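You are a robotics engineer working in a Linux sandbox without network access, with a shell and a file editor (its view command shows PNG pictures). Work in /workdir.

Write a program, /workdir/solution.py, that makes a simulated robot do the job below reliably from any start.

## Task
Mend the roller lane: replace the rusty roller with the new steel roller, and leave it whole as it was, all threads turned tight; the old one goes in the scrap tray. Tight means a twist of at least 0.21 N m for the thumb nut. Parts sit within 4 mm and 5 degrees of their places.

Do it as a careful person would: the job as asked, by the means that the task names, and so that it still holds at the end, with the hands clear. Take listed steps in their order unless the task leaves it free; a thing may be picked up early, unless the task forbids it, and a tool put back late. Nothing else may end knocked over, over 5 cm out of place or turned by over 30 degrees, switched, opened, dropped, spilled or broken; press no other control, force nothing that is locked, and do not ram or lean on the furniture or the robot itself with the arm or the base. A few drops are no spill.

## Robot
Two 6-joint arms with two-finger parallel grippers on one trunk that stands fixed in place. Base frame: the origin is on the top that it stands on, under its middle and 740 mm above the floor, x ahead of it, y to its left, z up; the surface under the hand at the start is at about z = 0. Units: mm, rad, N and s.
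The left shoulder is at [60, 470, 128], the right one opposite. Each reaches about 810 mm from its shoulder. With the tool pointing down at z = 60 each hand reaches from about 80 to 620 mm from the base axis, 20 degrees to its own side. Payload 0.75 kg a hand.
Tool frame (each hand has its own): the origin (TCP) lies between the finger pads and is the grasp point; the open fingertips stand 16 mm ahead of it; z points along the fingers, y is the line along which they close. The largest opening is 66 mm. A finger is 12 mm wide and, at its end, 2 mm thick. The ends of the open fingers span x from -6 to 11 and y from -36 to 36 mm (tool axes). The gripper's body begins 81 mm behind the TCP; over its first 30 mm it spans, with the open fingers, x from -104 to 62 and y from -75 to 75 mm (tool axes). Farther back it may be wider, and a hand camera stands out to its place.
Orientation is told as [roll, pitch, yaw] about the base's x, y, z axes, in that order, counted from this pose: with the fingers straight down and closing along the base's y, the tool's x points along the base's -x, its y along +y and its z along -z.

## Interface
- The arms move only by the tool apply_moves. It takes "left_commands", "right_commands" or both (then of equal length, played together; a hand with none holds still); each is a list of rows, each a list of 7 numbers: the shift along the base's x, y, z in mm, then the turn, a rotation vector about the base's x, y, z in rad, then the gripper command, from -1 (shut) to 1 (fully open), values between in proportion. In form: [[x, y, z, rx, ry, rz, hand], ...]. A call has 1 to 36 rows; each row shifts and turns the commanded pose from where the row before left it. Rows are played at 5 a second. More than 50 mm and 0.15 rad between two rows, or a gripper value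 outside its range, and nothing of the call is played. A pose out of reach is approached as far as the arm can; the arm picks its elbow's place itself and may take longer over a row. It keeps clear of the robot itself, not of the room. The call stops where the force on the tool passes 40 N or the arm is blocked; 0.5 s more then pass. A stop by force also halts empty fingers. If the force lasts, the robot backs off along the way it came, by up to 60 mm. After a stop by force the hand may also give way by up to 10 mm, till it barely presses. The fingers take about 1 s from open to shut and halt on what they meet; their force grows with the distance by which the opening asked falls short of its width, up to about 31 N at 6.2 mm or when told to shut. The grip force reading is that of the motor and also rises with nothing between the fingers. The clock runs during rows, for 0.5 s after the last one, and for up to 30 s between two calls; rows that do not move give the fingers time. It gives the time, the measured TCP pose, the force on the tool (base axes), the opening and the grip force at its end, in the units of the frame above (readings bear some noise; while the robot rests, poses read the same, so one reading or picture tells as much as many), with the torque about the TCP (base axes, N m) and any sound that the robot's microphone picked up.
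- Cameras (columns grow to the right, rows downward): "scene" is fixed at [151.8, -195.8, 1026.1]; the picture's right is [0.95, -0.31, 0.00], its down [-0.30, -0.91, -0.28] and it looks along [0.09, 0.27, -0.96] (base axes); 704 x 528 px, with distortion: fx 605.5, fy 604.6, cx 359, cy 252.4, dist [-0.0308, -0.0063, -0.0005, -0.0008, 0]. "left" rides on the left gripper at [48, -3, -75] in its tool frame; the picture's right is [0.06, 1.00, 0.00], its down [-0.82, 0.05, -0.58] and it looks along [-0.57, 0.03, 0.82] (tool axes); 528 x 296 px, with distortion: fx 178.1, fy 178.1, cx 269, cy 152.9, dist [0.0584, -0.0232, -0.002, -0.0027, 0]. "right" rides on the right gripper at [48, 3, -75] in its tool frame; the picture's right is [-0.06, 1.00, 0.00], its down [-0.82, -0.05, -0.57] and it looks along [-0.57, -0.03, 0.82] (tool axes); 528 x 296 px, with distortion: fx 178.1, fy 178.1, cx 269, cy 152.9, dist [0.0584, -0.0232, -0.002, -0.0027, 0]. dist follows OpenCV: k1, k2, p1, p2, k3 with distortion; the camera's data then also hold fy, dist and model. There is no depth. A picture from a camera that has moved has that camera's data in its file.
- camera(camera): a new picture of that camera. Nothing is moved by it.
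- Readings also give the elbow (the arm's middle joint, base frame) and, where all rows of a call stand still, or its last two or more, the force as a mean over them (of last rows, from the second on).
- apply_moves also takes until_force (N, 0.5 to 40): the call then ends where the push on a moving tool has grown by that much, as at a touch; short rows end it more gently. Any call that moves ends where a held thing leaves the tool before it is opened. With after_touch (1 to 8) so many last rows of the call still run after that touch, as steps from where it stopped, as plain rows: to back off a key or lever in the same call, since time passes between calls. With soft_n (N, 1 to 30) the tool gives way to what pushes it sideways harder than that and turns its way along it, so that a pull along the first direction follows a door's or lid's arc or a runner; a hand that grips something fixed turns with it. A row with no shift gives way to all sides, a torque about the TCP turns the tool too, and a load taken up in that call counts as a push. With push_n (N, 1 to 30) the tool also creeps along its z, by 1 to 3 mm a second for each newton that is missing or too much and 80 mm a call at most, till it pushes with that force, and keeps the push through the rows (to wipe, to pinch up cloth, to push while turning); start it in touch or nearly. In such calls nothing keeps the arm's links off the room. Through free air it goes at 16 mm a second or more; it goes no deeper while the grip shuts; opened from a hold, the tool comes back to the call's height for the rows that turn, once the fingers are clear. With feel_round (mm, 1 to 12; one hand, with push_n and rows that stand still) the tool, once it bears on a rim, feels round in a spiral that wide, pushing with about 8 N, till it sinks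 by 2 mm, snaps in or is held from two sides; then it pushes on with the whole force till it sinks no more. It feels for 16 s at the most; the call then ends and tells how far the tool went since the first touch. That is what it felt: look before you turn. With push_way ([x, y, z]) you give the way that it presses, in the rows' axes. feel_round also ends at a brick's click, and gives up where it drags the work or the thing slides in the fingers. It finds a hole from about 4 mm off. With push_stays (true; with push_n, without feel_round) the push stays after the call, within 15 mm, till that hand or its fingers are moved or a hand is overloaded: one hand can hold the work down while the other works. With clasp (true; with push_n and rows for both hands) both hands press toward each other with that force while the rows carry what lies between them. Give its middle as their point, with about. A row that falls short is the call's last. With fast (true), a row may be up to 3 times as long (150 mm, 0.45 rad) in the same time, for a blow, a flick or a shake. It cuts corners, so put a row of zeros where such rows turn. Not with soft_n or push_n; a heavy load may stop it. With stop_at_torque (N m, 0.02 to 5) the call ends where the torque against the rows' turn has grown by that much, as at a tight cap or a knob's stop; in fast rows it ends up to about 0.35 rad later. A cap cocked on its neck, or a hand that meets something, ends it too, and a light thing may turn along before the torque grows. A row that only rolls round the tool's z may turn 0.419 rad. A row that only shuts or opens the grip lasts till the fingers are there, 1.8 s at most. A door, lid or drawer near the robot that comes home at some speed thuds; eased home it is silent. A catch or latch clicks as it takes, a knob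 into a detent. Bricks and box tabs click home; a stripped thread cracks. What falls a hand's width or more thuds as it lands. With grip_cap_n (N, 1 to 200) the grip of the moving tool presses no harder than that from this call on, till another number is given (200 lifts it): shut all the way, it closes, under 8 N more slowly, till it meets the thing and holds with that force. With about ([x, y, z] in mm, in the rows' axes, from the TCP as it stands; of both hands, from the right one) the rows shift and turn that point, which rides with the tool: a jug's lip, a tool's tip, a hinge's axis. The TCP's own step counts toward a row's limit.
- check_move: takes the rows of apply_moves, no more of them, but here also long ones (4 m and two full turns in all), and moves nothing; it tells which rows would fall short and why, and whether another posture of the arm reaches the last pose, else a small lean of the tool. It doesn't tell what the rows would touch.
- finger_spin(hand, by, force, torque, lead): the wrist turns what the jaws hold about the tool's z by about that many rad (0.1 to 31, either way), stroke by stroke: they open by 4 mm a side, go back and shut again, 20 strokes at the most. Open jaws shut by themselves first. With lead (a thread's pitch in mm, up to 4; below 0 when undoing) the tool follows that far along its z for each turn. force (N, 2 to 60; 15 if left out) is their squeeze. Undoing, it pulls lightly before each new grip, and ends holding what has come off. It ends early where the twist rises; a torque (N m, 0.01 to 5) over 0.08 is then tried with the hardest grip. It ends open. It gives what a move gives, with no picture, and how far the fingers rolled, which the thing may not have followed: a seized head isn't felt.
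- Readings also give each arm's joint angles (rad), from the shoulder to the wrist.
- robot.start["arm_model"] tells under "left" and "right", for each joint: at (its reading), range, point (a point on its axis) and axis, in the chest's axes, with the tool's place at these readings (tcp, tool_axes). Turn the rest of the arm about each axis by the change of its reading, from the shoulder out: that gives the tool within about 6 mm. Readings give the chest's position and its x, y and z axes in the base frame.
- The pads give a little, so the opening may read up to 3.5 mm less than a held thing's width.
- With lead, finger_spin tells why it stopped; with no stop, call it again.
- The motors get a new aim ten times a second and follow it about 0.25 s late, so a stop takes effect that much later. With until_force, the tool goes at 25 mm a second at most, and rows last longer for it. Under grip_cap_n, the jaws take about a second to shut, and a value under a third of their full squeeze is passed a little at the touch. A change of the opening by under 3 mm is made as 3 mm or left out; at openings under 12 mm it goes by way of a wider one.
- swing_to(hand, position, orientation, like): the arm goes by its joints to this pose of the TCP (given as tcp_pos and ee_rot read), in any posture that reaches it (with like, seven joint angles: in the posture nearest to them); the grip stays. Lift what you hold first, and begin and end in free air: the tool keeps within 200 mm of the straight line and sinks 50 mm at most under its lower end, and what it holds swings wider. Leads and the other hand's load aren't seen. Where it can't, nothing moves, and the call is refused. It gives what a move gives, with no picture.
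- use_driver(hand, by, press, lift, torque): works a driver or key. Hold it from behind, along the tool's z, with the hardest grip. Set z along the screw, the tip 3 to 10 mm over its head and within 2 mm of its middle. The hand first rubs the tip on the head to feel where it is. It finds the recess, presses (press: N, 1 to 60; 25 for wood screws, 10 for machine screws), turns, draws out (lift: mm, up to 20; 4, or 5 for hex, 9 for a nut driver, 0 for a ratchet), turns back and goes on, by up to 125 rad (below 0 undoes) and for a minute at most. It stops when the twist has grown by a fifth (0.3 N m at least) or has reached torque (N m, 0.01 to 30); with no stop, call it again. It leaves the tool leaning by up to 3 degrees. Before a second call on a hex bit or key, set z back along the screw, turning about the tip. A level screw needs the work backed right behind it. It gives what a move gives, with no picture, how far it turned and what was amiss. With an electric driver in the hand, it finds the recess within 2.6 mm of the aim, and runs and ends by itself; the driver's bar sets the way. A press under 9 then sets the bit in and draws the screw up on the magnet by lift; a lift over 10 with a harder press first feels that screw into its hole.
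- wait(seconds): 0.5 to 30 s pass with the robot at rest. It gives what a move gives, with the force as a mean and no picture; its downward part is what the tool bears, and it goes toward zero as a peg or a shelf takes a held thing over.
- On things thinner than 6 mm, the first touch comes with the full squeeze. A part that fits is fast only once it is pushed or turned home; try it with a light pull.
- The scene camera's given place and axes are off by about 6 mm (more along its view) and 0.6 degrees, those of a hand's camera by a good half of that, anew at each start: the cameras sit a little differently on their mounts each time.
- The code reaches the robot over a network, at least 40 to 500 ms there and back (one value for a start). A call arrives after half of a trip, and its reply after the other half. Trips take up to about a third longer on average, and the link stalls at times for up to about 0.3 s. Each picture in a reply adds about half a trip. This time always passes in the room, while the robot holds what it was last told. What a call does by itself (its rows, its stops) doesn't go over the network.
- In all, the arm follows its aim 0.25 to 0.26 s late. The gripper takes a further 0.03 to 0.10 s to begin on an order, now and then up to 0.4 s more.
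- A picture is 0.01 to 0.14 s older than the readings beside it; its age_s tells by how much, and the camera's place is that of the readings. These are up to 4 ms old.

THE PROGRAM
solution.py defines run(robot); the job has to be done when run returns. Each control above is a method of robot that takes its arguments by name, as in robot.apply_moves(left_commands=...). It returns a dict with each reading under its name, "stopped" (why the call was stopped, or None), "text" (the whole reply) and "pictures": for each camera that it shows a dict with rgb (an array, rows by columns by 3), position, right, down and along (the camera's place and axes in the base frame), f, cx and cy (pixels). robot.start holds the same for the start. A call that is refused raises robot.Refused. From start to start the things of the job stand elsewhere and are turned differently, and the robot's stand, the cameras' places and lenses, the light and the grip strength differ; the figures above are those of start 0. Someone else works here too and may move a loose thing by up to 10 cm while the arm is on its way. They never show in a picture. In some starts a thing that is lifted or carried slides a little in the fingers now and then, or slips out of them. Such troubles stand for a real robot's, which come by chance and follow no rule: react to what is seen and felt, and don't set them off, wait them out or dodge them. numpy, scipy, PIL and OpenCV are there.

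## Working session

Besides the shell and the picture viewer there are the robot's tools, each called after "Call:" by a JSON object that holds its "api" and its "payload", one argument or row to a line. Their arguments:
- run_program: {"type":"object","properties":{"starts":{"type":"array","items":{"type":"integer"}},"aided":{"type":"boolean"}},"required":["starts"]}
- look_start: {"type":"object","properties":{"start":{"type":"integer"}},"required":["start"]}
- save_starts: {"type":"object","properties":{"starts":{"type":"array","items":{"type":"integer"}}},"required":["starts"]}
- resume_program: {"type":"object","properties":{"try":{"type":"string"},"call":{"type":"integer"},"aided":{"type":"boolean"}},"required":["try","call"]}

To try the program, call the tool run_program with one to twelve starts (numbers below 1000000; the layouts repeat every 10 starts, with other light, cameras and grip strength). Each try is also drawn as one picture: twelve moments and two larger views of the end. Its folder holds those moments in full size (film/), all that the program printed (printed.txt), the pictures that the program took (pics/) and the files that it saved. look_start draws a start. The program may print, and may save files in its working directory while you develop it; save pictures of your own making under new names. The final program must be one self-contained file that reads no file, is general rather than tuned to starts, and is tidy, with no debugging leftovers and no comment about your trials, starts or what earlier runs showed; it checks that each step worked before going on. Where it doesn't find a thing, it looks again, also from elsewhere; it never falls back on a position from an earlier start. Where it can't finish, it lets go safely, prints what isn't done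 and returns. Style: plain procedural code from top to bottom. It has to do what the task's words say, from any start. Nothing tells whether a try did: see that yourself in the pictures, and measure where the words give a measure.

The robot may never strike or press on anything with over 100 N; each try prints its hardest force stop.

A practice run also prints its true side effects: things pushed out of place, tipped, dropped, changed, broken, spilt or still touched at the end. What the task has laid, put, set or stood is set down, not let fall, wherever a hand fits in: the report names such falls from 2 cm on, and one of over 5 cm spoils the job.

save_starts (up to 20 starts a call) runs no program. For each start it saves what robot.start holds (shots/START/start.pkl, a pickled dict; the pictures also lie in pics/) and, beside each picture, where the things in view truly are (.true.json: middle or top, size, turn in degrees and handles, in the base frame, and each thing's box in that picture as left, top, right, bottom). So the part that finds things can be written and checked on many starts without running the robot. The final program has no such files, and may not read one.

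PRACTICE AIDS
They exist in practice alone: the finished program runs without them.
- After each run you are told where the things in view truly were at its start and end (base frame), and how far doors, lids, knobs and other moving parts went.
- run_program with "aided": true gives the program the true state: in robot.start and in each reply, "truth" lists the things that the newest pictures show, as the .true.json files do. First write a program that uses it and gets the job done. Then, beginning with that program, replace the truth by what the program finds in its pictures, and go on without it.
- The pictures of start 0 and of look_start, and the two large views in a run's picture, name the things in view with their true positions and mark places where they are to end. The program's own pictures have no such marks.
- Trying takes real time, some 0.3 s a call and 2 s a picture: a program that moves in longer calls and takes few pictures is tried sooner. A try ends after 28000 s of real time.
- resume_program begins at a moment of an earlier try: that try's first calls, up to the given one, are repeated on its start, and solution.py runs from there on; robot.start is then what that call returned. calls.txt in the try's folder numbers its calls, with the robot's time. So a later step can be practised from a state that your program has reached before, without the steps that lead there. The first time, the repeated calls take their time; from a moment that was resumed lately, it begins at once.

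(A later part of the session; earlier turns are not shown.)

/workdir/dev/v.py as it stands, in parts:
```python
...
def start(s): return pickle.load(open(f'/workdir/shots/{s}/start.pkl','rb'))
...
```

```bash
cd /workdir; cat runs/012_start4/log.txt | cut -c1-220
```

```text
survey [c0]
  find_lane [c0]
    v0 search lane [231. 145.   0. -68.] 0.55 was [300. 100.   0. -90.] 1.2s
   -> 3
  inspect left lane 3 [c3]
    v1 search lane [220.5 163.6   0.  -60.2] 0.46 was [235.5 148.6   0.  -66.2] 0.7s
    v1 locate lane ok 0.71/582 at [212.2 139.5 196.2  23.8] corr [  6.8 -12.7  -0.5   1.4  -2.1  -3.4] thing [-1.5  4.9  0.   0.8]
    v2 search lane [237.  153.4   0.  -63.4] 0.42 was [234.  153.4   0.  -65.4] 0.7s
    v2 locate lane ok 0.79/552 at [146.2 154.6 200.7  -3.7] corr [-0.8 -0.6 -0.8 -0.1 -0.1 -0.1] thing [ 0.   0.   0.  -0.1]
    v3 search lane [234.  150.5   0.  -67.4] 0.46 was [234.  153.5   0.  -65.4] 0.7s
    v3 locate lane ok 0.84/540 at [ 277.8  229.   200.3 -118.7] corr [-1.2  1.1 -0.1  0.1  0.2 -0. ] thing [ 0.1 -0.   0.  -0.1]
   -> True
  v4 locate lane ok 0.82/322 at [376.9 382.9 260.3 -15.3] corr [-1.6  0.7  0.8  0.1 -0.1  0. ] thing [ 0.1 -0.   0.  -0. ]
  v5 locate lane FAILED 0.00/0 at [372.7 581.1 259.4  20. ] corr [0. 0. 0. 0. 0. 0.] thing [0. 0. 0. 0.]
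  v6 locate lane FAILED 0.00/0 at [249.1 741.7 258.3  55. ] corr [ 0.  0.  0.  0. -0. -0.] thing [0. 0. 0. 0.]
  hunt scrap tray 17.5 [c16]
    v7 search scrap tray [ 399.  -209.    17.5    2. ] 0.97 was [300.  100.   17.5   0. ] 0.5s
    inspect right scrap tray 3 [c20]
      v8 search scrap tray [ 402.  -182.    17.5    0. ] 0.82 was [ 399.  -209.    17.5    2. ] 0.1s
      v8 locate scrap tray ok 0.87/98 at [ 402.7 -236.1  198.5   91.2] corr [  2.3 -17.8  -0.7   0.6   1.    0.9] thing [-0.9  8.2  0.  -0.2]
      v9 search scrap tray [ 398.1 -197.8   17.5    3.8] 0.71 was [ 398.1 -200.8   17.5    1.8] 0.1s
      v9 locate scrap tray ok 0.91/81 at [ 404.9 -296.1  199.2   95.4] corr [-0.3 -3.4 -0.3  0.9  0.2 -0.3] thing [-0.   0.   0.   0.3]
      v10 search scrap tray [ 401.1 -203.7   17.5    0.1] 0.84 was [ 398.1 -200.7   17.5    2.1] 0.1s
      v10 locate scrap tray ok 0.91/121 at [ 314.2 -180.6  200.   -19.3] corr [ 2.8  2.9  0.7 -0.6 -0.4  0.4] thing [-0.3 -0.1  0.  -0.3]
     -> True
  hunt new roller 30.0 [c27]
    v11 search new roller [260. -92.  30.  -2.] 0.54 was [300. 100.  30.   0.] 1.1s
    inspect right new roller 1 [c31]
      v12 search new roller [264. -78.  30.   0.] 0.7 was [260. -92.  30.  -2.] 0.1s
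      v12 locate new roller FAILED 0.43/41 at [ 257.6 -118.7  195.    87.6] corr [ 0.  0.  0.  0. -0. -0.] thing [ 0.  0.  0. -0.]
      v13 search new roller [264. -76.  30.   0.] 0.76 was [260. -92.  30.  -2.] 0.1s
      v13 locate new roller ok 0.55/50 at [ 304.  -167.5  198.4  119.7] corr [-1.9 -2.1  0.1  0.1 -0.1 -0.2] thing [4.8 9.8 0.  1. ]
     -> True
CHECKPOINT 36 survey t 88.8 cpu 8
free_spot far thumb nut [c36]
 -> [360.  330.    8.2   0. ]
unscrew left far thumb nut [c36]
  approach left far thumb nut [c36]
    v14 locate lane ok 0.72/375 at [313.8 192.5 150.6 -47.9] corr [ 0.6 -1.  -0.3 -0.   0.  -0.1] thing [-0.   0.1  0.   0. ]
    v15 locate lane ok 0.70/365 at [309.5 189.  141.4 -48.5] corr [-0.3  0.2 -0.1  0.1 -0.1  0.1] thing [ 0.1 -0.1  0.  -0. ]
    settle 4 [ 0.1 -0.4  0.5 -0.1 -0.1 -0. ]
    v16 locate lane ok 0.63/357 at [312.3 190.6 111.9 -48.4] corr [ 0.2 -0.2 -0.1 -0.1  0.  -0. ] thing [-0.1  0.1  0.   0. ]
    settle 4 [ 0.8  0.   0.5 -0.1 -0.3  0.3]
  roll -2.71 got -2.71 shift [-3.1  1.9  3.2] tilt [-1.9  1.4] F=[-6.3, 7.8, -2.1] T=[-0.13, -0.04, 0.17] o=41.9 g=0.1 
  v17 locate lane ok 0.72/470 at [307.8 191.  110.2 156.8] corr [ 0.1  0.3 -0.1  0.2 -0.1 -0.4] thing [-0. -0.  0.  0.]
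  settle 5 [0.2 0.2 0.7 0.  0.1 0.2]
  grip 0 F=[-5.5, 6.1, 1.1] T=[0.12, -0.27, 0.18] o=29.4 g=33.2
  roll 5.4 got 5.36 shift [0.6 0.2 1.4] tilt [-2.  0.] F=[4.8, -0.5, 5.4] T=[0.16, 0.42, -0.13] o=29.4 g=33.0 
  roll -5.35 got -5.31 shift [ 1.4 -4.  -1.6] tilt [1.6 0.6] F=[6.2, -7.4, -0.2] T=[0.04, 0.03, 0.07] o=42.2 g=0.0 
  v18 locate lane ok 0.69/447 at [312.5 183.4 107.5 158.4] corr [-0.1 -0.1  0.3 -0.2  0.1  0.3] thing [ 0.   0.1  0.  -0. ]
  settle 3 [-0.4  0.2 -0.2  0.1 -0.  -0.3]
  grip 0 F=[-6.8, 8.2, 0.8] T=[-0.18, -0.16, 0.11] o=29.0 g=32.9
  roll 5.4 got 5.37 shift [ 0.1 -0.1  0.3] tilt [-1.5  0.1] F=[3.9, -1.1, 6.6] T=[0.12, 0.39, -0.09] o=29.0 g=32.9 
  roll -5.42 got -5.4 shift [ 0.9 -4.2 -2.6] tilt [0.7 0.2] F=[6.5, -7.9, -0.2] T=[0.12, 0.06, 0.1] o=42.2 g=0.4 
  v19 locate lane ok 0.64/426 at [311.6 182.9 106.6 157.5] corr [ 0.2  0.  -0.2  0.  -0.1  0. ] thing [-0.1 -0.   0.   0. ]
  settle 5 [-1.1  2.   0.7  0.3  0.2 -0.2]
  grip 0 F=[6.0, -7.0, 1.5] T=[0.37, -0.03, 0.1] o=29.7 g=32.8
  roll 5.4 got 5.36 shift [-0.7 -1.6  1.3] tilt [-1.6 -0.4] F=[5.1, -5.3, 3.2] T=[0.0, 0.27, -0.12] o=29.7 g=32.8 
  roll -5.37 got -5.35 shift [ 2.  -3.2 -1.9] tilt [1.4 0.2] F=[4.8, -6.1, -0.1] T=[0.03, -0.15, 0.08] o=41.9 g=0.0 
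  v20 locate lane ok 0.70/475 at [314.8 184.7 109.  158.8] corr [-0.3  0.   0.   0.   0.1  0.1] thing [ 0.1 -0.   0.  -0. ]
  settle 5 [-0.7 -0.5  0.2 -0.1  0.  -0.1]
  grip 0 F=[-0.2, 1.7, 1.5] T=[-0.04, 0.13, 0.1] o=30.0 g=33.1
  roll 5.4 got 5.36 shift [-0.6 -0.7  0.1] tilt [-1.9 -0. ] F=[2.6, -2.5, 6.5] T=[0.11, 0.52, -0.06] o=30.0 g=33.3 
  roll -5.4 got -5.36 shift [ 2.9 -3.7 -2.3] tilt [1.2 1. ] F=[6.8, -5.8, -0.1] T=[0.11, 0.04, 0.08] o=42.2 g=0.1 
  v21 locate lane ok 0.64/419 at [314.3 182.2 108.2 158.3] corr [ 0.   0.1  0.  -0.1 -0.1 -0.1] thing [-0.  -0.1  0.   0. ]
  settle 5 [-1.3  0.9  0.1  0.2  0.4 -0.1]
  grip 0 F=[0.7, 1.1, 3.2] T=[-0.05, 0.07, -0.03] o=29.7 g=33.4
  roll 5.4 got 5.36 shift [-1.1 -1.4  0.1] tilt [-1.5 -0.8] F=[4.5, -4.0, 6.8] T=[-0.07, 0.38, -0.1] o=29.4 g=33.5 
  roll -5.39 got -5.36 shift [ 1.3 -1.2 -5.8] tilt [1.  1.5] F=[7.3, -9.0, 0.1] T=[0.19, 0.01, 0.05] o=41.6 g=0.1 
  v22 locate lane ok 0.66/426 at [311.9 184.  106.1 158.1] corr [ 0.  -0.2 -0.  -0.  -0.  -0. ] thing [-0.   0.1  0.   0. ]
  settle 3 [ 0.6 -0.4  1.  -0.2 -0.1  0.3]
  grip 0 F=[-3.5, 4.5, -0.7] T=[-0.03, -0.14, 0.06] o=29.0 g=32.9
  roll 5.4 got 5.37 shift [ 0.2 -0.5  1.4] tilt [-2.3  0.1] F=[3.9, -1.6, 4.4] T=[0.12, 0.43, -0.15] o=29.4 g=33.4 
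  roll -5.4 got -5.38 shift [ 1.  -4.5 -2.4] tilt [1.1 0.2] F=[6.1, -8.1, 0.1] T=[0.05, 0.12, 0.12] o=42.2 g=0.0 
  v23 locate lane ok 0.69/456 at [314.  182.2 112.6 157.8] corr [ 0.3  0.2  0.   0.1 -0.1  0.2] thing [-0.2 -0.1  0.  -0. ]
  settle 5 [ 0.6  0.1 -1.6  0.2  0.2  0.2]
  grip 0 F=[3.4, -5.4, 0.2] T=[0.05, -0.02, 0.05] o=29.7 g=33.3
  roll 5.4 got 5.36 shift [0.9 0.8 0.9] tilt [-1.1 -0.7] F=[6.8, -8.4, 1.4] T=[-0.03, 0.28, -0.13] o=29.7 g=32.9 
  roll -5.37 got -5.34 shift [ 0.8 -2.4  0.1] tilt [1.3 0.2] F=[7.4, -8.1, -0.2] T=[-0.02, -0.04, 0.07] o=41.6 g=0.0 
  v24 locate lane ok 0.71/514 at [312.  189.6 116.7 159.1] corr [-0.4 -0.1  0.1 -0.   0.1 -0.1] thing [0.2 0.  0.  0. ]
  settle 4 [ 0.2  0.6 -1.1 -0.2 -0.2 -0.1]
  grip 0 F=[-0.5, 0.7, -0.4] T=[-0.1, -0.11, -0.08] o=30.0 g=32.5
  roll 5.4 got 5.36 shift [ 0.4 -0.7  1.7] tilt [-1.6 -0.4] F=[4.4, -5.1, 2.4] T=[0.12, 0.24, -0.07] o=30.0 g=32.7 
  comes_off left [c133]
   -> True
  lift left far thumb nut [c135]
    v25 hold ok 0.69/59 [-2.7  0.2  5.5 -0.  -1.3 -0. ]
set_down left [360.  330.    8.2   0. ] [c138]
  v26 hold ok 0.74/63 [-2.3  0.3  3.9 -0.1 -2.3  0. ]
  lower 42.8(-1.7,0.5):2 39.7(-0.6,-0.1):2 38.0(0.9,-0.5):4 32.7(-1.4,0.3):4 29.9(-1.5,0.4):2 27.9(-0.1,-0.4):3 23.5(-1.4,0.4):4 20.7(-1.4,0.4):2 18.5(-0.5,0.0):3 14.8(-1.5,0.3):3 12.3(-1.2,0.0):2 10.0(-0.3,-0.0):4 9.9(-
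  v27 locate far thumb nut ok 0.90/78 at [354.4 331.8  54.8 -25.3] corr [ 0.3  0.1  0.1 -0.  -0.   0.1] thing [-0.7 -0.1  0.  -0. ]
CHECKPOINT 158 far thumb nut t 253.3 cpu 10
free_spot far guide rail [c158]
 -> [ 420.  360.   13. -100.]
pick_up left far guide rail [c158]
  approach left far guide rail [c158]
    v28 locate lane ok 0.76/386 at [316.4 183.6 149.6 -66.2] corr [ 0.3 -0.4 -0.2  0.   0.1  0.1] thing [-0.   0.1  0.   0. ]
    v29 locate lane ok 0.73/350 at [313.6 185.3 123.  -65.7] corr [-0.1  0.1 -0.2  0.1  0.1 -0. ] thing [ 0. -0.  0.  0.]
    settle 1 [ 0.3 -0.   0.6 -0.2  0.1 -0.3]
    v30 locate lane ok 0.70/293 at [312.7 186.1  84.9 -65.5] corr [ 0.3 -0.1 -0.5 -0.  -0.1  0. ] thing [-0.1  0.   0.  -0. ]
    settle 0 [ 0.5 -0.4  0.1 -0.1  0.1 -0. ]
  grip 0 F=[-0.1, -0.3, 5.4] T=[0.21, 0.01, 0.08] o=17.8 g=32.6
  lift left far guide rail [c168]
    v31 hold ok 0.91/145 [-1.1  0.  -0.6  0.1 -0.1  0. ]
set_down left [ 420.  360.   13. -100.] [c171]
  v32 hold ok 1.00/159 [-1.   0.  -0.6  0.1 -0.1  0. ]
  lower 41.2(-0.8,0.9):-1 39.6(0.3,0.6):0 38.0(0.4,1.0):2 34.9(-0.5,0.7):3 31.1(-0.5,0.8):2 28.2(-0.9,0.6):3 25.1(-0.4,0.3):0 23.1(0.6,-0.7):1 20.0(-0.2,0.3):4 16.6(-0.4,0.4):3 13.6(-1.6,0.4):3 11.1(-2.0,0.6):7 11.1(-1.5
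  v33 locate far guide rail ok 0.99/166 at [415.3 359.3  54.2 -99.7] corr [-0.2  0.1  0.1 -0.1  0.  -0. ] thing [-0.2  0.1  0.   0. ]
CHECKPOINT 191 far guide rail t 295.8 cpu 15
free_spot far keeper bar [c191]
 -> [ 20. 180.   6. -60.]
pick_up left far keeper bar [c191]
  approach left far keeper bar [c191]
    v34 locate lane ok 0.74/420 at [315.1 187.7 157.1 -66.4] corr [ 0.  -0.   0.7 -0.  -0.   0.1] thing [-0.  0.  0. -0.]
    v35 locate lane ok 0.63/331 at [312.4 185.8 102.2 -65.1] corr [-0.1 -0.3 -0.7 -0.   0.   0. ] thing [ 0.   0.1  0.  -0. ]
    settle 4 [ 0.5 -0.1 -1.6 -0.2  0.2 -0. ]
    v36 locate lane ok 0.59/290 at [312.8 185.3  69.4 -65.5] corr [ 0.1  0.3  0.3 -0.1 -0.2 -0. ] thing [-0.1 -0.   0.  -0. ]
    settle 0 [ 0.5  0.1 -1.2  0.1  0.1 -0.1]
  grip 0 F=[-0.7, -0.8, 4.5] T=[0.12, -0.06, 0.02] o=17.8 g=32.7
  lift left far keeper bar [c203]
    v37 hold ok 0.90/141 [-0.8  0.   0.2 -0.   0.2  0. ]
set_down left [ 20. 180.   6. -60.] [c206]
  v38 hold ok 0.94/146 [-1.1  0.1  0.7 -0.   0.1 -0. ]
  lower 44.9(1.1,3.2):-1 42.8(1.1,1.9):1 40.8(0.7,-0.3):4 35.0(1.1,3.4):2 32.3(1.1,2.1):1 30.3(1.3,0.0):2 27.8(0.7,-0.3):2 24.0(0.9,0.0):2 21.6(0.8,-0.9):2 19.1(0.7,-0.3):3 15.3(1.1,0.2):3 12.7(0.8,-0.1):2 11.2(1.0,-0.2)
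  v39 locate far keeper bar ok 0.99/157 at [ 23.7 182.3  53.3 -60. ] corr [-0.   0.   0.7  0.2  0.1 -0.1] thing [-0.6  0.1  0.  -0. ]
CHECKPOINT 226 far keeper bar t 336.9 cpu 16
free_spot near thumb nut [c226]
 -> [350.  400.    8.2   0. ]
unscrew left near thumb nut [c226]
  approach left near thumb nut [c226]
    v40 locate lane ok 0.79/435 at [156.8 116.5 150.3 -74.4] corr [ 0.3 -0.2 -0.9 -0.1  0.1 -0.1] thing [-0.1  0.   0.   0. ]
    v41 locate lane ok 0.78/429 at [155.9 116.7 143.7 -75.1] corr [ 0.1  0.1  0.   0.  -0.1  0. ] thing [-0.1 -0.1  0.   0. ]
    settle 1 [ 0.3 -0.7  0.1  0.3  0.1  0.1]
    v42 locate lane ok 0.78/404 at [156.5 117.1 108.5 -74.4] corr [-0.2 -0.3 -0.2 -0.  -0.   0.1] thing [ 0.   0.1  0.  -0. ]
    settle 3 [-0.3  0.5  0.7  0.2  0.1  0.1]
  roll -2.74 got -2.72 shift [2.5 1.6 4.2] tilt [-0.7  1.6] F=[-2.4, 8.7, -2.1] T=[-0.08, 0.01, 0.11] o=41.9 g=0.1 
  v43 locate lane ok 0.71/403 at [159.3 119.3 111.2 129.8] corr [ 0.4  0.3  1.6 -0.   0.1 -0.3] thing [-0.1 -0.   0.   0. ]
  settle 5 [ 0.2 -1.5  0.4 -0.4 -0.1  0.2]
  grip 0 F=[-2.8, 5.7, 0.8] T=[-0.23, -0.07, -0.07] o=29.4 g=33.0
  roll 5.4 got 5.37 shift [1.8 0.1 0.9] tilt [-1.5  1.3] F=[1.0, -0.1, 8.8] T=[0.29, 0.29, -0.18] o=29.4 g=33.1 
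  roll -5.39 got -5.36 shift [ 0.9 -4.4 -2.6] tilt [ 1. -0.] F=[0.7, -8.3, -0.8] T=[-0.05, -0.1, 0.07] o=42.2 g=0.0 
  v44 locate lane ok 0.73/403 at [158.9 115.3 105.2 130.8] corr [ 0.2  0.  -0.2  0.   0.1 -0. ] thing [-0.1  0.   0.   0. ]
  settle 5 [ 0.3 -0.3 -0.  -0.1 -0.1  0.5]
  grip 0 F=[-3.7, 6.7, 0.1] T=[-0.14, -0.07, 0.04] o=29.7 g=32.7
  roll 5.4 got 5.36 shift [ 0.8 -0.1  0.9] tilt [-1.5  0.9] F=[1.4, -2.9, 4.7] T=[0.34, 0.1, -0.2] o=29.7 g=32.9 
  roll -5.38 got -5.36 shift [ 0.8 -4.1 -1.2] tilt [ 1.1 -0.4] F=[2.5, -7.5, -0.3] T=[-0.01, 0.0, 0.11] o=41.6 g=0.1 
  v45 locate lane ok 0.72/395 at [158.2 113.8 109.7 130.8] corr [ 0.2  0.2  0.1  0.1 -0.1  0.3] thing [-0.1 -0.1  0.  -0.1]
  settle 5 [-0.6 -0.4  0.8 -0.2 -0.   0.1]
  grip 0 F=[0.3, -4.5, -1.0] T=[0.33, -0.07, 0.05] o=29.4 g=33.0
  roll 5.4 got 5.37 shift [ 0.3 -0.3  1.7] tilt [-1.7  0.7] F=[2.3, -2.7, 0.5] T=[0.17, 0.36, -0.11] o=29.4 g=33.1 
  roll -5.41 got -5.38 shift [ 1.8 -5.2  0.2] tilt [ 1.4 -0.2] F=[0.7, -6.1, -0.9] T=[-0.06, -0.08, 0.09] o=42.2 g=0.1 
  v46 locate lane ok 0.73/397 at [160.  111.3 114.6 131.1] corr [-0.3 -0.1 -0.  -0.   0.1 -0.1] thing [0.1 0.1 0.  0. ]
  settle 5 [-1.4  1.2 -0.3  0.4  0.3 -0. ]
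  grip 0 F=[3.0, -10.0, 0.8] T=[0.19, 0.07, 0.09] o=30.0 g=32.9
  roll 5.4 got 5.36 shift [-0.9 -0.5  1.2] tilt [-1.4  0.2] F=[4.2, -8.8, 1.9] T=[0.19, 0.3, -0.1] o=30.0 g=33.0 
  roll -5.4 got -5.38 shift [-0.4 -2.   1.3] tilt [ 1.3 -0.2] F=[1.2, -9.5, 0.0] T=[0.07, -0.08, 0.05] o=42.2 g=0.0 
  v47 locate lane ok 0.76/397 at [155.1 114.7 113.8 129.7] corr [-0.1 -0.  -0.1 -0.1  0.2 -0.1] thing [0. 0. 0. 0.]
  settle 5 [-0.1 -0.  -0.5  0.2 -0.1 -0.2]
  grip 0 F=[-1.8, 7.6, -0.4] T=[-0.13, -0.15, 0.08] o=29.7 g=32.8
  roll 5.4 got 5.36 shift [ 0.3 -0.5  0.2] tilt [-1.6  0.8] F=[2.5, -2.3, 5.9] T=[0.19, 0.29, -0.1] o=29.4 g=32.8 
  roll -5.39 got -5.36 shift [-1.  -4.2 -1.9] tilt [ 1.2 -0.3] F=[2.7, -9.8, -0.2] T=[0.01, -0.06, 0.07] o=42.2 g=0.1 
  v48 locate lane ok 0.74/370 at [154.3 112.9 109.3 129.4] corr [-0.   0.   0.4  0.  -0.1  0.1] thing [ 0. -0.  0. -0.]
  settle 5 [-1.5  1.6  0.1  0.   0.2  0.4]
  grip 0 F=[1.5, -6.0, -0.3] T=[0.12, -0.01, -0.15] o=29.0 g=33.4
  roll 5.4 got 5.37 shift [-0.7 -0.2  1.2] tilt [-1.7  0.3] F=[2.0, -6.3, 5.6] T=[0.24, 0.37, -0.13] o=29.0 g=33.2 
  roll -5.39 got -5.36 shift [ 0.  -3.1 -0.4] tilt [ 1.5 -0.2] F=[0.7, -7.1, -0.7] T=[-0.06, -0.09, 0.06] o=42.2 g=0.1 
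  v49 locate lane ok 0.72/396 at [156.8 115.6 114.2 130.4] corr [-0.   0.  -0.1  0.   0.   0.1] thing [-0. -0.  0. -0.]
  settle 5 [-0.2  1.5  0.5  0.2  0.1  0. ]
  grip 0 F=[3.0, -6.4, -0.4] T=[0.09, 0.01, -0.08] o=29.4 g=33.3
  roll 5.4 got 5.38 shift [-0.6 -1.2  1.4] tilt [-1.   0.2] F=[4.2, -9.1, 1.1] T=[0.23, 0.31, -0.12] o=29.0 g=32.3 
  roll -5.42 got -5.39 shift [ 0.1 -4.8  0.2] tilt [ 1.5 -0.5] F=[1.8, -10.0, 0.4] T=[0.05, -0.1, 0.06] o=42.2 g=0.2 
  v50 locate lane ok 0.76/385 at [154.5 113.  115.7 129.2] corr [ 0.2  0.   0.2 -0.1 -0.1 -0. ] thing [-0.1 -0.   0.   0. ]
  settle 5 [-0.1  1.1 -1.1  0.3 -0.2 -0.3]
  grip 0 F=[0.8, -2.2, 0.8] T=[0.15, -0.04, -0.09] o=30.0 g=32.5
  roll 5.4 got 5.37 shift [-0.5 -1.4  2.3] tilt [-1.8  1.1] F=[1.3, -3.6, 2.0] T=[0.32, 0.19, -0.1] o=30.0 g=32.6 
  comes_off left [c325]
   -> True
  lift left near thumb nut [c327]
    v51 hold FAILED 0.42/34 [-3.7  0.  11.2  0.   0.   0. ]
set_down left [350.  400.    8.2   0. ] [c330]
  v52 hold ok 0.48/41 [-4.1  0.2  6.   0.  -1.6  0. ]
  lower 38.7(-2.8,0.7):0 38.7(0.4,0.3):3 34.7(-1.2,0.8):4 30.5(-1.1,0.8):4 26.9(-1.9,0.8):1 23.0(-0.9,-0.6):4 20.2(-1.0,-0.6):1 20.0(1.5,-1.3):4 14.7(-1.5,-0.4):4 11.6(-1.9,-0.2):2 9.2(-0.6,-0.2):2 7.4(0.5,-0.4):3 6.9(0.
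  v53 locate near thumb nut ok 0.92/85 at [343.1 401.1  52.4 -13.5] corr [ 0.4 -0.2 -0.6  0.2 -0.2  0.2] thing [-2.3  0.6  0.  -0. ]
CHECKPOINT 350 near thumb nut t 496.9 cpu 18
free_spot near guide rail [c350]
 -> [ 350.  530.   13. -140.]
pick_up left near guide rail [c350]
  approach left near guide rail [c350]
    v54 locate lane ok 0.78/371 at [163.4 115.8 150.8 -65.9] corr [-0.  -0.4 -0.7 -0.   0.1  0.1] thing [-0.   0.1  0.  -0. ]
    v55 locate lane ok 0.80/366 at [157.6 114.5 122.5 -65.5] corr [-0.3  0.   0.   0.   0.  -0. ] thing [0.1 0.  0.  0. ]
    settle 3 [-0.1  0.1  1.1  0.   0.2  0. ]
    v56 locate lane ok 0.79/325 at [157.7 111.8  90.2 -65.2] corr [ 0.4 -0.   0.1 -0.  -0.  -0. ] thing [-0.1  0.   0.  -0. ]
    settle 4 [ 0.2 -0.1  0.5 -0.1  0.1  0.2]
  grip 0 F=[-0.6, 3.5, -0.6] T=[-0.13, -0.03, -0.04] o=17.8 g=32.3
  lift left near guide rail [c366]
    v57 hold ok 0.95/152 [-0.8  0.1 -0.3  0.1 -0.  -0.1]
set_down left [ 350.  530.   13. -140.] [c369]
  STOPPED stopped in row 13 (left hand): the held thing left the tool; the commanded pose is now the measured one
TROUBLE set_down the near guide rail slipped out of the fingers
```

```bash
cd /workdir && tail -22 runs/012_start9/log.txt | cut -c1-220; tail -12 runs/012_start9/calls.txt | cut -c1-250; tail -6 runs/012_start4/calls.txt | cut -c1-300
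```

```text
      v14 locate new roller FAILED 0.34/37 at [365.6 -90.2 193.1  88. ] corr [ 0.  0.  0.  0. -0. -0.] thing [ 0.  0.  0. -0.]
      v15 search new roller [368. -66.  30.   0.] 0.62 was [368. -60.  30.  -2.] 0.1s
      v15 locate new roller FAILED 0.42/39 at [ 401.7 -139.6  198.3  110.3] corr [ 0.  0.  0.  0. -0.  0.] thing [ 0.  0.  0. -0.]
      v16 search new roller [370. -66.  30.   0.] 0.5 was [368. -60.  30.  -2.] 0.1s
      v16 locate new roller FAILED 0.39/34 at [276.5 -58.1 205.8  -3.8] corr [ 0.  0.  0.  0. -0. -0.] thing [ 0.  0.  0. -0.]
      v17 search new roller [368. -64.  30.   0.] 0.65 was [368. -60.  30.  -2.] 0.1s
      v17 locate new roller ok 0.54/50 at [ 284.7 -167.5  199.4   52.5] corr [-0.4  3.9  0.1  0.2  0.1 -0.6] thing [ 0.3 -1.1  0.   1.9]
     -> True
CHECKPOINT 44 survey t 101.9 cpu 11
free_spot far thumb nut [c44]
 -> [360.  140.    8.2   0. ]
unscrew left far thumb nut [c44]
  approach left far thumb nut [c44]
    v18 locate lane ok 0.72/558 at [476.3 344.4 145.2 -16.7] corr [ 0.6 -0.1  0.3  0.1 -0.2 -0.1] thing [-0.  0.  0.  0.]
    v19 locate lane ok 0.70/527 at [478.6 342.9 145.  -16.8] corr [-0.2  0.1 -0.1 -0.  -0.   0. ] thing [ 0.1 -0.   0.  -0. ]
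    settle 1 [ 0.1 -0.4  0.7  0.1  0.1 -0.2]
    v20 locate lane ok 0.72/567 at [478.8 343.4 107.5 -16.6] corr [ 0.3 -0.   0.1  0.1  0.1  0. ] thing [-0.1  0.   0.  -0. ]
    settle 0 [-0.5  0.4 -0.1  0.1 -0.2 -0.1]
  roll -2.72 got -2.71 shift [-2.6 -0.2 -4.4] tilt [-2.8  0.2] F=[-8.9, 1.8, 0.1] T=[-0.1, -0.11, 0.74] o=44.2 g=10.2 
  v21 locate lane ok 0.77/523 at [ 476.3  343.3  102.8 -171.6] corr [-0.3  0.2 -0.1  0.1 -0.1  0. ] thing [ 0. -0.  0. -0.]
  STOPPED stopped in row 1 (left hand): the held thing left the tool; the commanded pose is now the measured one
TROUBLE unscrew the left arm was stopped: stopped in row 1 (left hand): the held thing left the tool; the commanded pose is now the measured one
46 109.1 s apply_moves
47 109.2 s camera
48 110.0 s apply_moves
49 110.1 s camera
50 111.0 s apply_moves
51 112.2 s apply_moves
52 112.2 s camera
53 113.1 s apply_moves
54 115.2 s apply_moves
55 115.3 s camera
56 116.2 s apply_moves
57 117.6 s apply_moves
365 522.0 s apply_moves
366 523.2 s apply_moves
367 524.7 s apply_moves
368 527.0 s apply_moves
369 527.2 s camera
370 531.2 s apply_moves
```

View /workdir/runs/012_start4/film.png

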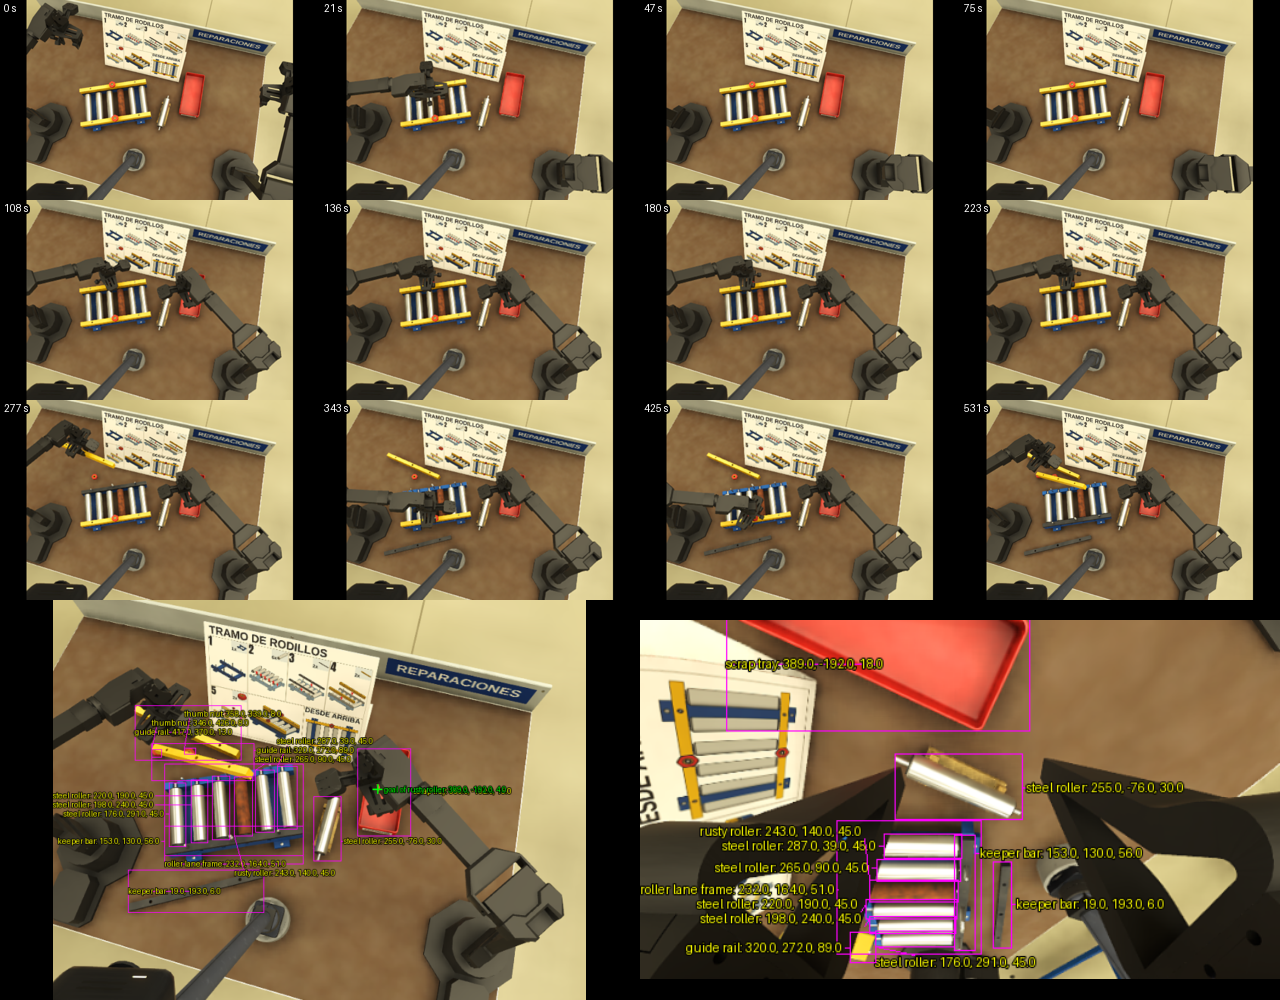

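```bash
cd /workdir && cat dev/x4.py dev/x5.py; cat runs/010_start7/log.txt | head -60; python3 - <<'E'
import pickle
for s in range(10):
    r=pickle.load(open(f'/workdir/shots/{s}/start.pkl','rb'))
    print(s,r['left_tcp_pos'],r['left_ee_rot'],r['left_joint angles'],r['right_tcp_pos'],r['right_ee_rot'])
print(r['text'])
E
```

```text
def run(robot):
    arm=make_arm(robot,'left'); rng=np.random.default_rng(1); out=[]
    def rec(tag):
        out.append((tag,arm['aim'].copy(),joints(arm),read_pose(arm),reading(arm,'force'),reading(arm,'ft_torque'),arm['reading']['t']))
    for G in (flat(330,330,190,-1.5),flat(480,620,120,0.3)):
        line(arm,G@POINT_DOWN,30); rec('go'); base=arm['aim'].copy()
        for k in range(14):
            play(arm,[base+np.array([1,1,1,1,1,1])*0.002*(k+1)]); rec('up')
        for k in range(20):
            play(arm,[base+np.array([1,1,1,1,1,1])*0.002*(13-k)]); rec('down')
        arm['reading']=robot.wait(seconds=3); rec('wait')
        for k in range(30):
            play(arm,[base+rng.normal(size=6)*0.01]); rec('rand')
        for k in range(12):
            c=base+rng.normal(size=6)*0.008
            play(arm,[c+DEAD_BAND*a*(-1)**i for i,a in enumerate((2,1.7,1.4,1.2,1,0.8,0.5,0))]); rec('dither')
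    _pk.dump((out,{k:v for k,v in arm.items() if k not in('robot','reading')}),open('log.pkl','wb'))
def run(robot):
    arm=make_arm(robot,'left'); W=true_lane_of(robot.start['truth']); B=lane_body(3)
    arm['mount'],sh=fit_mount([(make_view(robot.start['pictures']['left']),66.)],arm['mount'])
    G=W@flat(0,SIDE_Y,135,0)@POINT_DOWN
    line(arm,W@flat(0,SIDE_Y,220,0)@POINT_DOWN,30); locate(arm,take_view(arm),B,W)
    line(arm,G,30); locate(arm,take_view(arm),B,W)
    base=arm['aim'].copy(); r0=read_pose(arm); T0=inv(where(arm)@arm['mount'])@W; piv=inv(arm['mount'])
    for k in range(26):
        if k<8: play(arm,[base])
        elif k<14: play(arm,[base+1e-4*k])
        else: play(arm,[base+2e-3*(k-13)])
        v=take_view(arm); T=T0 if k==0 else r['T']
        r=fit(v,B,T,piv,[5,5,5,.05,.05,.05],reaches=(6,4,3,3))
        vis=W@inv(r['T'])@inv(arm['mount'])
        if k==0: v0=vis; r0=read_pose(arm)
        log(k,'read',dg(read_pose(arm),r0),'vis',dg(vis,v0),'diff',dg(vis,v0)-dg(read_pose(arm),r0),reading(arm,'force'))
0 read [0. 0. 0. 0. 0. 0.] vis [ 0.  0.  0. -0. -0.  0.] diff [ 0.  0.  0. -0. -0. -0.] [-1.4  1.2  0.9]
1 read [ 0.    0.1  -0.1  -0.    0.    0.11] vis [ 0.    0.04 -0.07  0.06  0.    0.02] diff [ 0.   -0.06  0.03  0.06  0.   -0.1 ] [-2.3  1.9  1.8]
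2 read [ 0.    0.2  -0.3  -0.01  0.11  0.11] vis [-0.01  0.21 -0.18  0.05  0.01  0.05] diff [-0.01  0.01  0.12  0.06 -0.1  -0.06] [-1.4  0.6  1.4]
3 read [ 0.    0.3  -0.4  -0.01  0.11  0.11] vis [ 0.03  0.3  -0.43  0.04  0.07  0.06] diff [ 0.03  0.   -0.03  0.05 -0.05 -0.04] [-1.6  1.1  0.2]
4 read [ 0.1   0.4  -0.5  -0.01  0.11  0.11] vis [ 0.03  0.38 -0.51  0.08  0.08  0.08] diff [-0.07 -0.02 -0.01  0.09 -0.04 -0.03] [-2.7  0.7  0.2]
5 read [ 0.1   0.1  -0.7   0.1   0.12  0.16] vis [ 0.03  0.36 -0.65  0.13  0.08  0.08] diff [-0.07  0.26  0.05  0.02 -0.04 -0.09] [-1.5  1.2  1.7]
6 read [ 0.1   0.2  -0.8   0.1   0.12  0.22] vis [ 0.02  0.49 -0.64  0.12  0.08  0.09] diff [-0.08  0.29  0.16  0.01 -0.05 -0.13] [-1.6  0.9  0.4]
7 read [ 0.1   0.3  -0.9   0.09  0.24  0.21] vis [ 0.05  0.52 -0.75  0.16  0.1   0.1 ] diff [-0.05  0.22  0.15  0.06 -0.14 -0.11] [-1.8  0.6  0.9]
8 read [ 0.1   0.3  -1.    0.09  0.24  0.21] vis [ 0.1   0.63 -0.94  0.15  0.15  0.17] diff [ 0.    0.33  0.06  0.06 -0.09 -0.05] [-2.   1.4  0.1]
9 read [ 0.1   0.4  -1.1   0.09  0.24  0.33] vis [ 0.06  0.55 -0.96  0.25  0.13  0.18] diff [-0.04  0.15  0.14  0.15 -0.11 -0.15] [-1.8  1.1  1.4]
10 read [ 0.3   0.3  -1.2   0.1   0.12  0.34] vis [ 0.19  0.43 -1.17  0.21  0.04  0.27] diff [-0.11  0.13  0.03  0.1  -0.09 -0.07] [ 1.8 -1.4  3.3]
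11 read [ 0.2   0.5  -1.5   0.09  0.24  0.33] vis [ 0.19  0.72 -1.63  0.07  0.16  0.26] diff [-0.01  0.22 -0.13 -0.02 -0.08 -0.07] [ 1.1 -0.5  0.9]
12 read [ 0.2   0.6  -1.6   0.09  0.24  0.39] vis [ 0.2   0.65 -1.72  0.22  0.18  0.28] diff [-0.    0.05 -0.12  0.13 -0.06 -0.11] [-0.8  1.1  1.6]
13 read [ 0.1   0.7  -1.7   0.09  0.24  0.39] vis [ 0.15  0.86 -1.91  0.19  0.23  0.29] diff [ 0.05  0.16 -0.21  0.09 -0.01 -0.09] [-0.7  0.6  0.9]
14 read [ 0.1   0.6  -2.2   0.21  0.25  0.39] vis [ 0.02  0.89 -1.98  0.23  0.22  0.28] diff [-0.08  0.29  0.22  0.03 -0.03 -0.11] [ 0.6 -1.   2.8]
15 read [-1.3   0.7  -2.3   0.06  0.64  0.48] vis [-1.21  0.86 -2.44  0.14  0.55  0.37] diff [ 0.09  0.16 -0.14  0.08 -0.09 -0.11] [ 1.  -0.6  3. ]
16 read [-2.5   1.7  -3.3   0.48  1.08  0.46] vis [-2.43  1.89 -3.35  0.67  0.93  0.4 ] diff [ 0.07  0.19 -0.05  0.19 -0.14 -0.06] [-1.   1.1  1.8]
17 read [-3.    1.9  -4.3   0.58  1.15  0.57] vis [-3.18  2.8  -5.16  0.63  1.11  0.44] diff [-0.18  0.9  -0.86  0.04 -0.04 -0.13] [ 3.1 -1.3  4.1]
18 read [-4.3   2.1  -5.3   0.56  1.43  0.67] vis [-4.24  2.29 -5.42  0.61  1.37  0.51] diff [ 0.06  0.19 -0.12  0.06 -0.06 -0.15] [0.1 0.  3.3]
19 read [-5.5   2.4  -6.9   0.92  1.81  0.77] vis [-5.31  2.92 -7.23  0.92  1.8   0.63] diff [ 0.19  0.52 -0.33 -0.   -0.01 -0.14] [0.4 0.8 2.9]
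20 read [-7.3   2.   -9.    1.28  2.25  0.75] vis [-7.35  2.4  -9.06  1.43  2.12  0.76] diff [-0.05  0.4  -0.06  0.15 -0.13  0.  ] [-0.2  2.2  0.8]
21 read [-8.9   1.4  -9.4   1.26  2.53  0.8 ] vis [-8.83  1.64 -9.15  1.53  2.26  0.86] diff [ 0.07  0.24  0.25  0.28 -0.28  0.07] [-0.6  0.7  2.3]
22 read [ -9.7    2.1  -11.3    1.47   2.67   0.8 ] vis [ -9.8    2.5  -10.95   1.61   2.46   0.84] diff [-0.1   0.4   0.35  0.14 -0.21  0.04] [ 2.3 -0.2  3.2]
23 read [-12.5    1.8  -11.9    1.84   2.99   0.91] vis [-12.36   2.23 -12.11   1.92   2.85   0.83] diff [ 0.14  0.43 -0.21  0.07 -0.14 -0.08] [-1.2  1.6  2.1]
24 read [-13.9   1.8 -13.4   1.8   3.4   1. ] vis [-13.75   2.39 -13.29   1.96   3.18   0.91] diff [ 0.15  0.59  0.11  0.16 -0.22 -0.09] [ 1.5 -0.5  4. ]
25 read [-15.1    2.3  -15.8    2.17   3.66   1.06] vis [-15.07   2.85 -15.79   2.27   3.51   1.01] diff [ 0.03  0.55  0.01  0.09 -0.16 -0.05] [0.  1.2 1.5]
0 [391.2, 307.2, 255.2] [0.009, 0.019, 0.0] [0.457, 0.051, 0.0, 1.419, 0.0, 1.693, 0.456] [287.1, -19.3, 253.6] [-0.017, 0.01, 0.009]
1 [349.0, 454.7, 332.1] [0.002, 0.017, -0.002] [0.054, -0.166, 0.0, 1.403, -0.002, 1.923, 0.051] [300.5, -469.8, 323.7] [-0.002, 0.017, 0.0]
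2 [314.9, 275.6, 255.8] [0.011, 0.016, -0.002] [0.651, -0.113, 0.0, 1.609, 0.0, 1.667, 0.649] [300.6, -469.5, 324.5] [-0.002, 0.016, 0.005]
3 [288.7, 303.3, 322.5] [0.011, 0.014, -0.001] [0.63, -0.195, 0.0, 1.468, 0.0, 1.888, 0.627] [300.3, -470.3, 324.1] [-0.002, 0.015, -0.003]
4 [376.5, 363.2, 291.1] [0.007, 0.019, -0.002] [0.325, -0.051, 0.0, 1.421, 0.0, 1.794, 0.323] [300.5, -469.4, 324.4] [-0.002, 0.016, -0.003]
5 [319.0, 371.0, 256.4] [0.007, 0.018, -0.001] [0.365, -0.255, 0.0, 1.751, 0.0, 1.667, 0.363] [300.1, -470.3, 323.8] [-0.002, 0.017, -0.007]
6 [267.8, 322.3, 361.8] [0.01, 0.012, -0.002] [0.618, -0.239, 0.0, 1.37, 0.0, 2.026, 0.616] [300.4, -469.6, 323.9] [-0.002, 0.018, 0.005]
7 [368.2, 364.8, 256.2] [0.005, 0.017, 0.0] [0.328, -0.098, 0.0, 1.59, 0.0, 1.667, 0.328] [300.1, -469.8, 324.3] [0.0, 0.016, -0.003]
8 [302.7, 428.7, 257.0] [0.004, 0.016, 0.002] [0.169, -0.358, 0.0, 1.84, 0.0, 1.677, 0.171] [300.5, -469.9, 324.4] [-0.002, 0.015, 0.007]
9 [275.7, 346.7, 302.5] [0.007, 0.014, 0.0] [0.518, -0.326, 0.0, 1.658, 0.002, 1.826, 0.518] [300.2, -470.7, 324.1] [0.0, 0.018, -0.008]
t: 0.0
left_tcp_pos: [275.7, 346.7, 302.5]
left_ee_rot: [0.007, 0.014, 0.0]
left_force: [0.4, -0.3, -0.3]
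left_ft_torque: [0.03, -0.04, 0.0]
left_opening: 66.0
left_gripper_force: 0.0
left_joint angles: [0.518, -0.326, 0.0, 1.658, 0.002, 1.826, 0.518]
left_elbow: [26.2, 490.1, 431.0]
right_tcp_pos: [300.2, -470.7, 324.1]
right_ee_rot: [0.0, 0.018, -0.008]
right_force: [-1.0, -0.2, -0.2]
right_ft_torque: [0.0, 0.0, -0.02]
right_opening: 66.0
right_gripper_force: 0.1
right_joint angles: [-0.003, -0.332, 0.0, 1.59, 0.002, 1.902, 0.003]
right_elbow: [18.1, -470.1, 431.1]
chest position: [0.1, -0.2, 128.1]
chest axes: [[1.0, 0.0, 0.0], [0.0, 1.0, 0.0], [0.0, 0.0, 1.0]]
```

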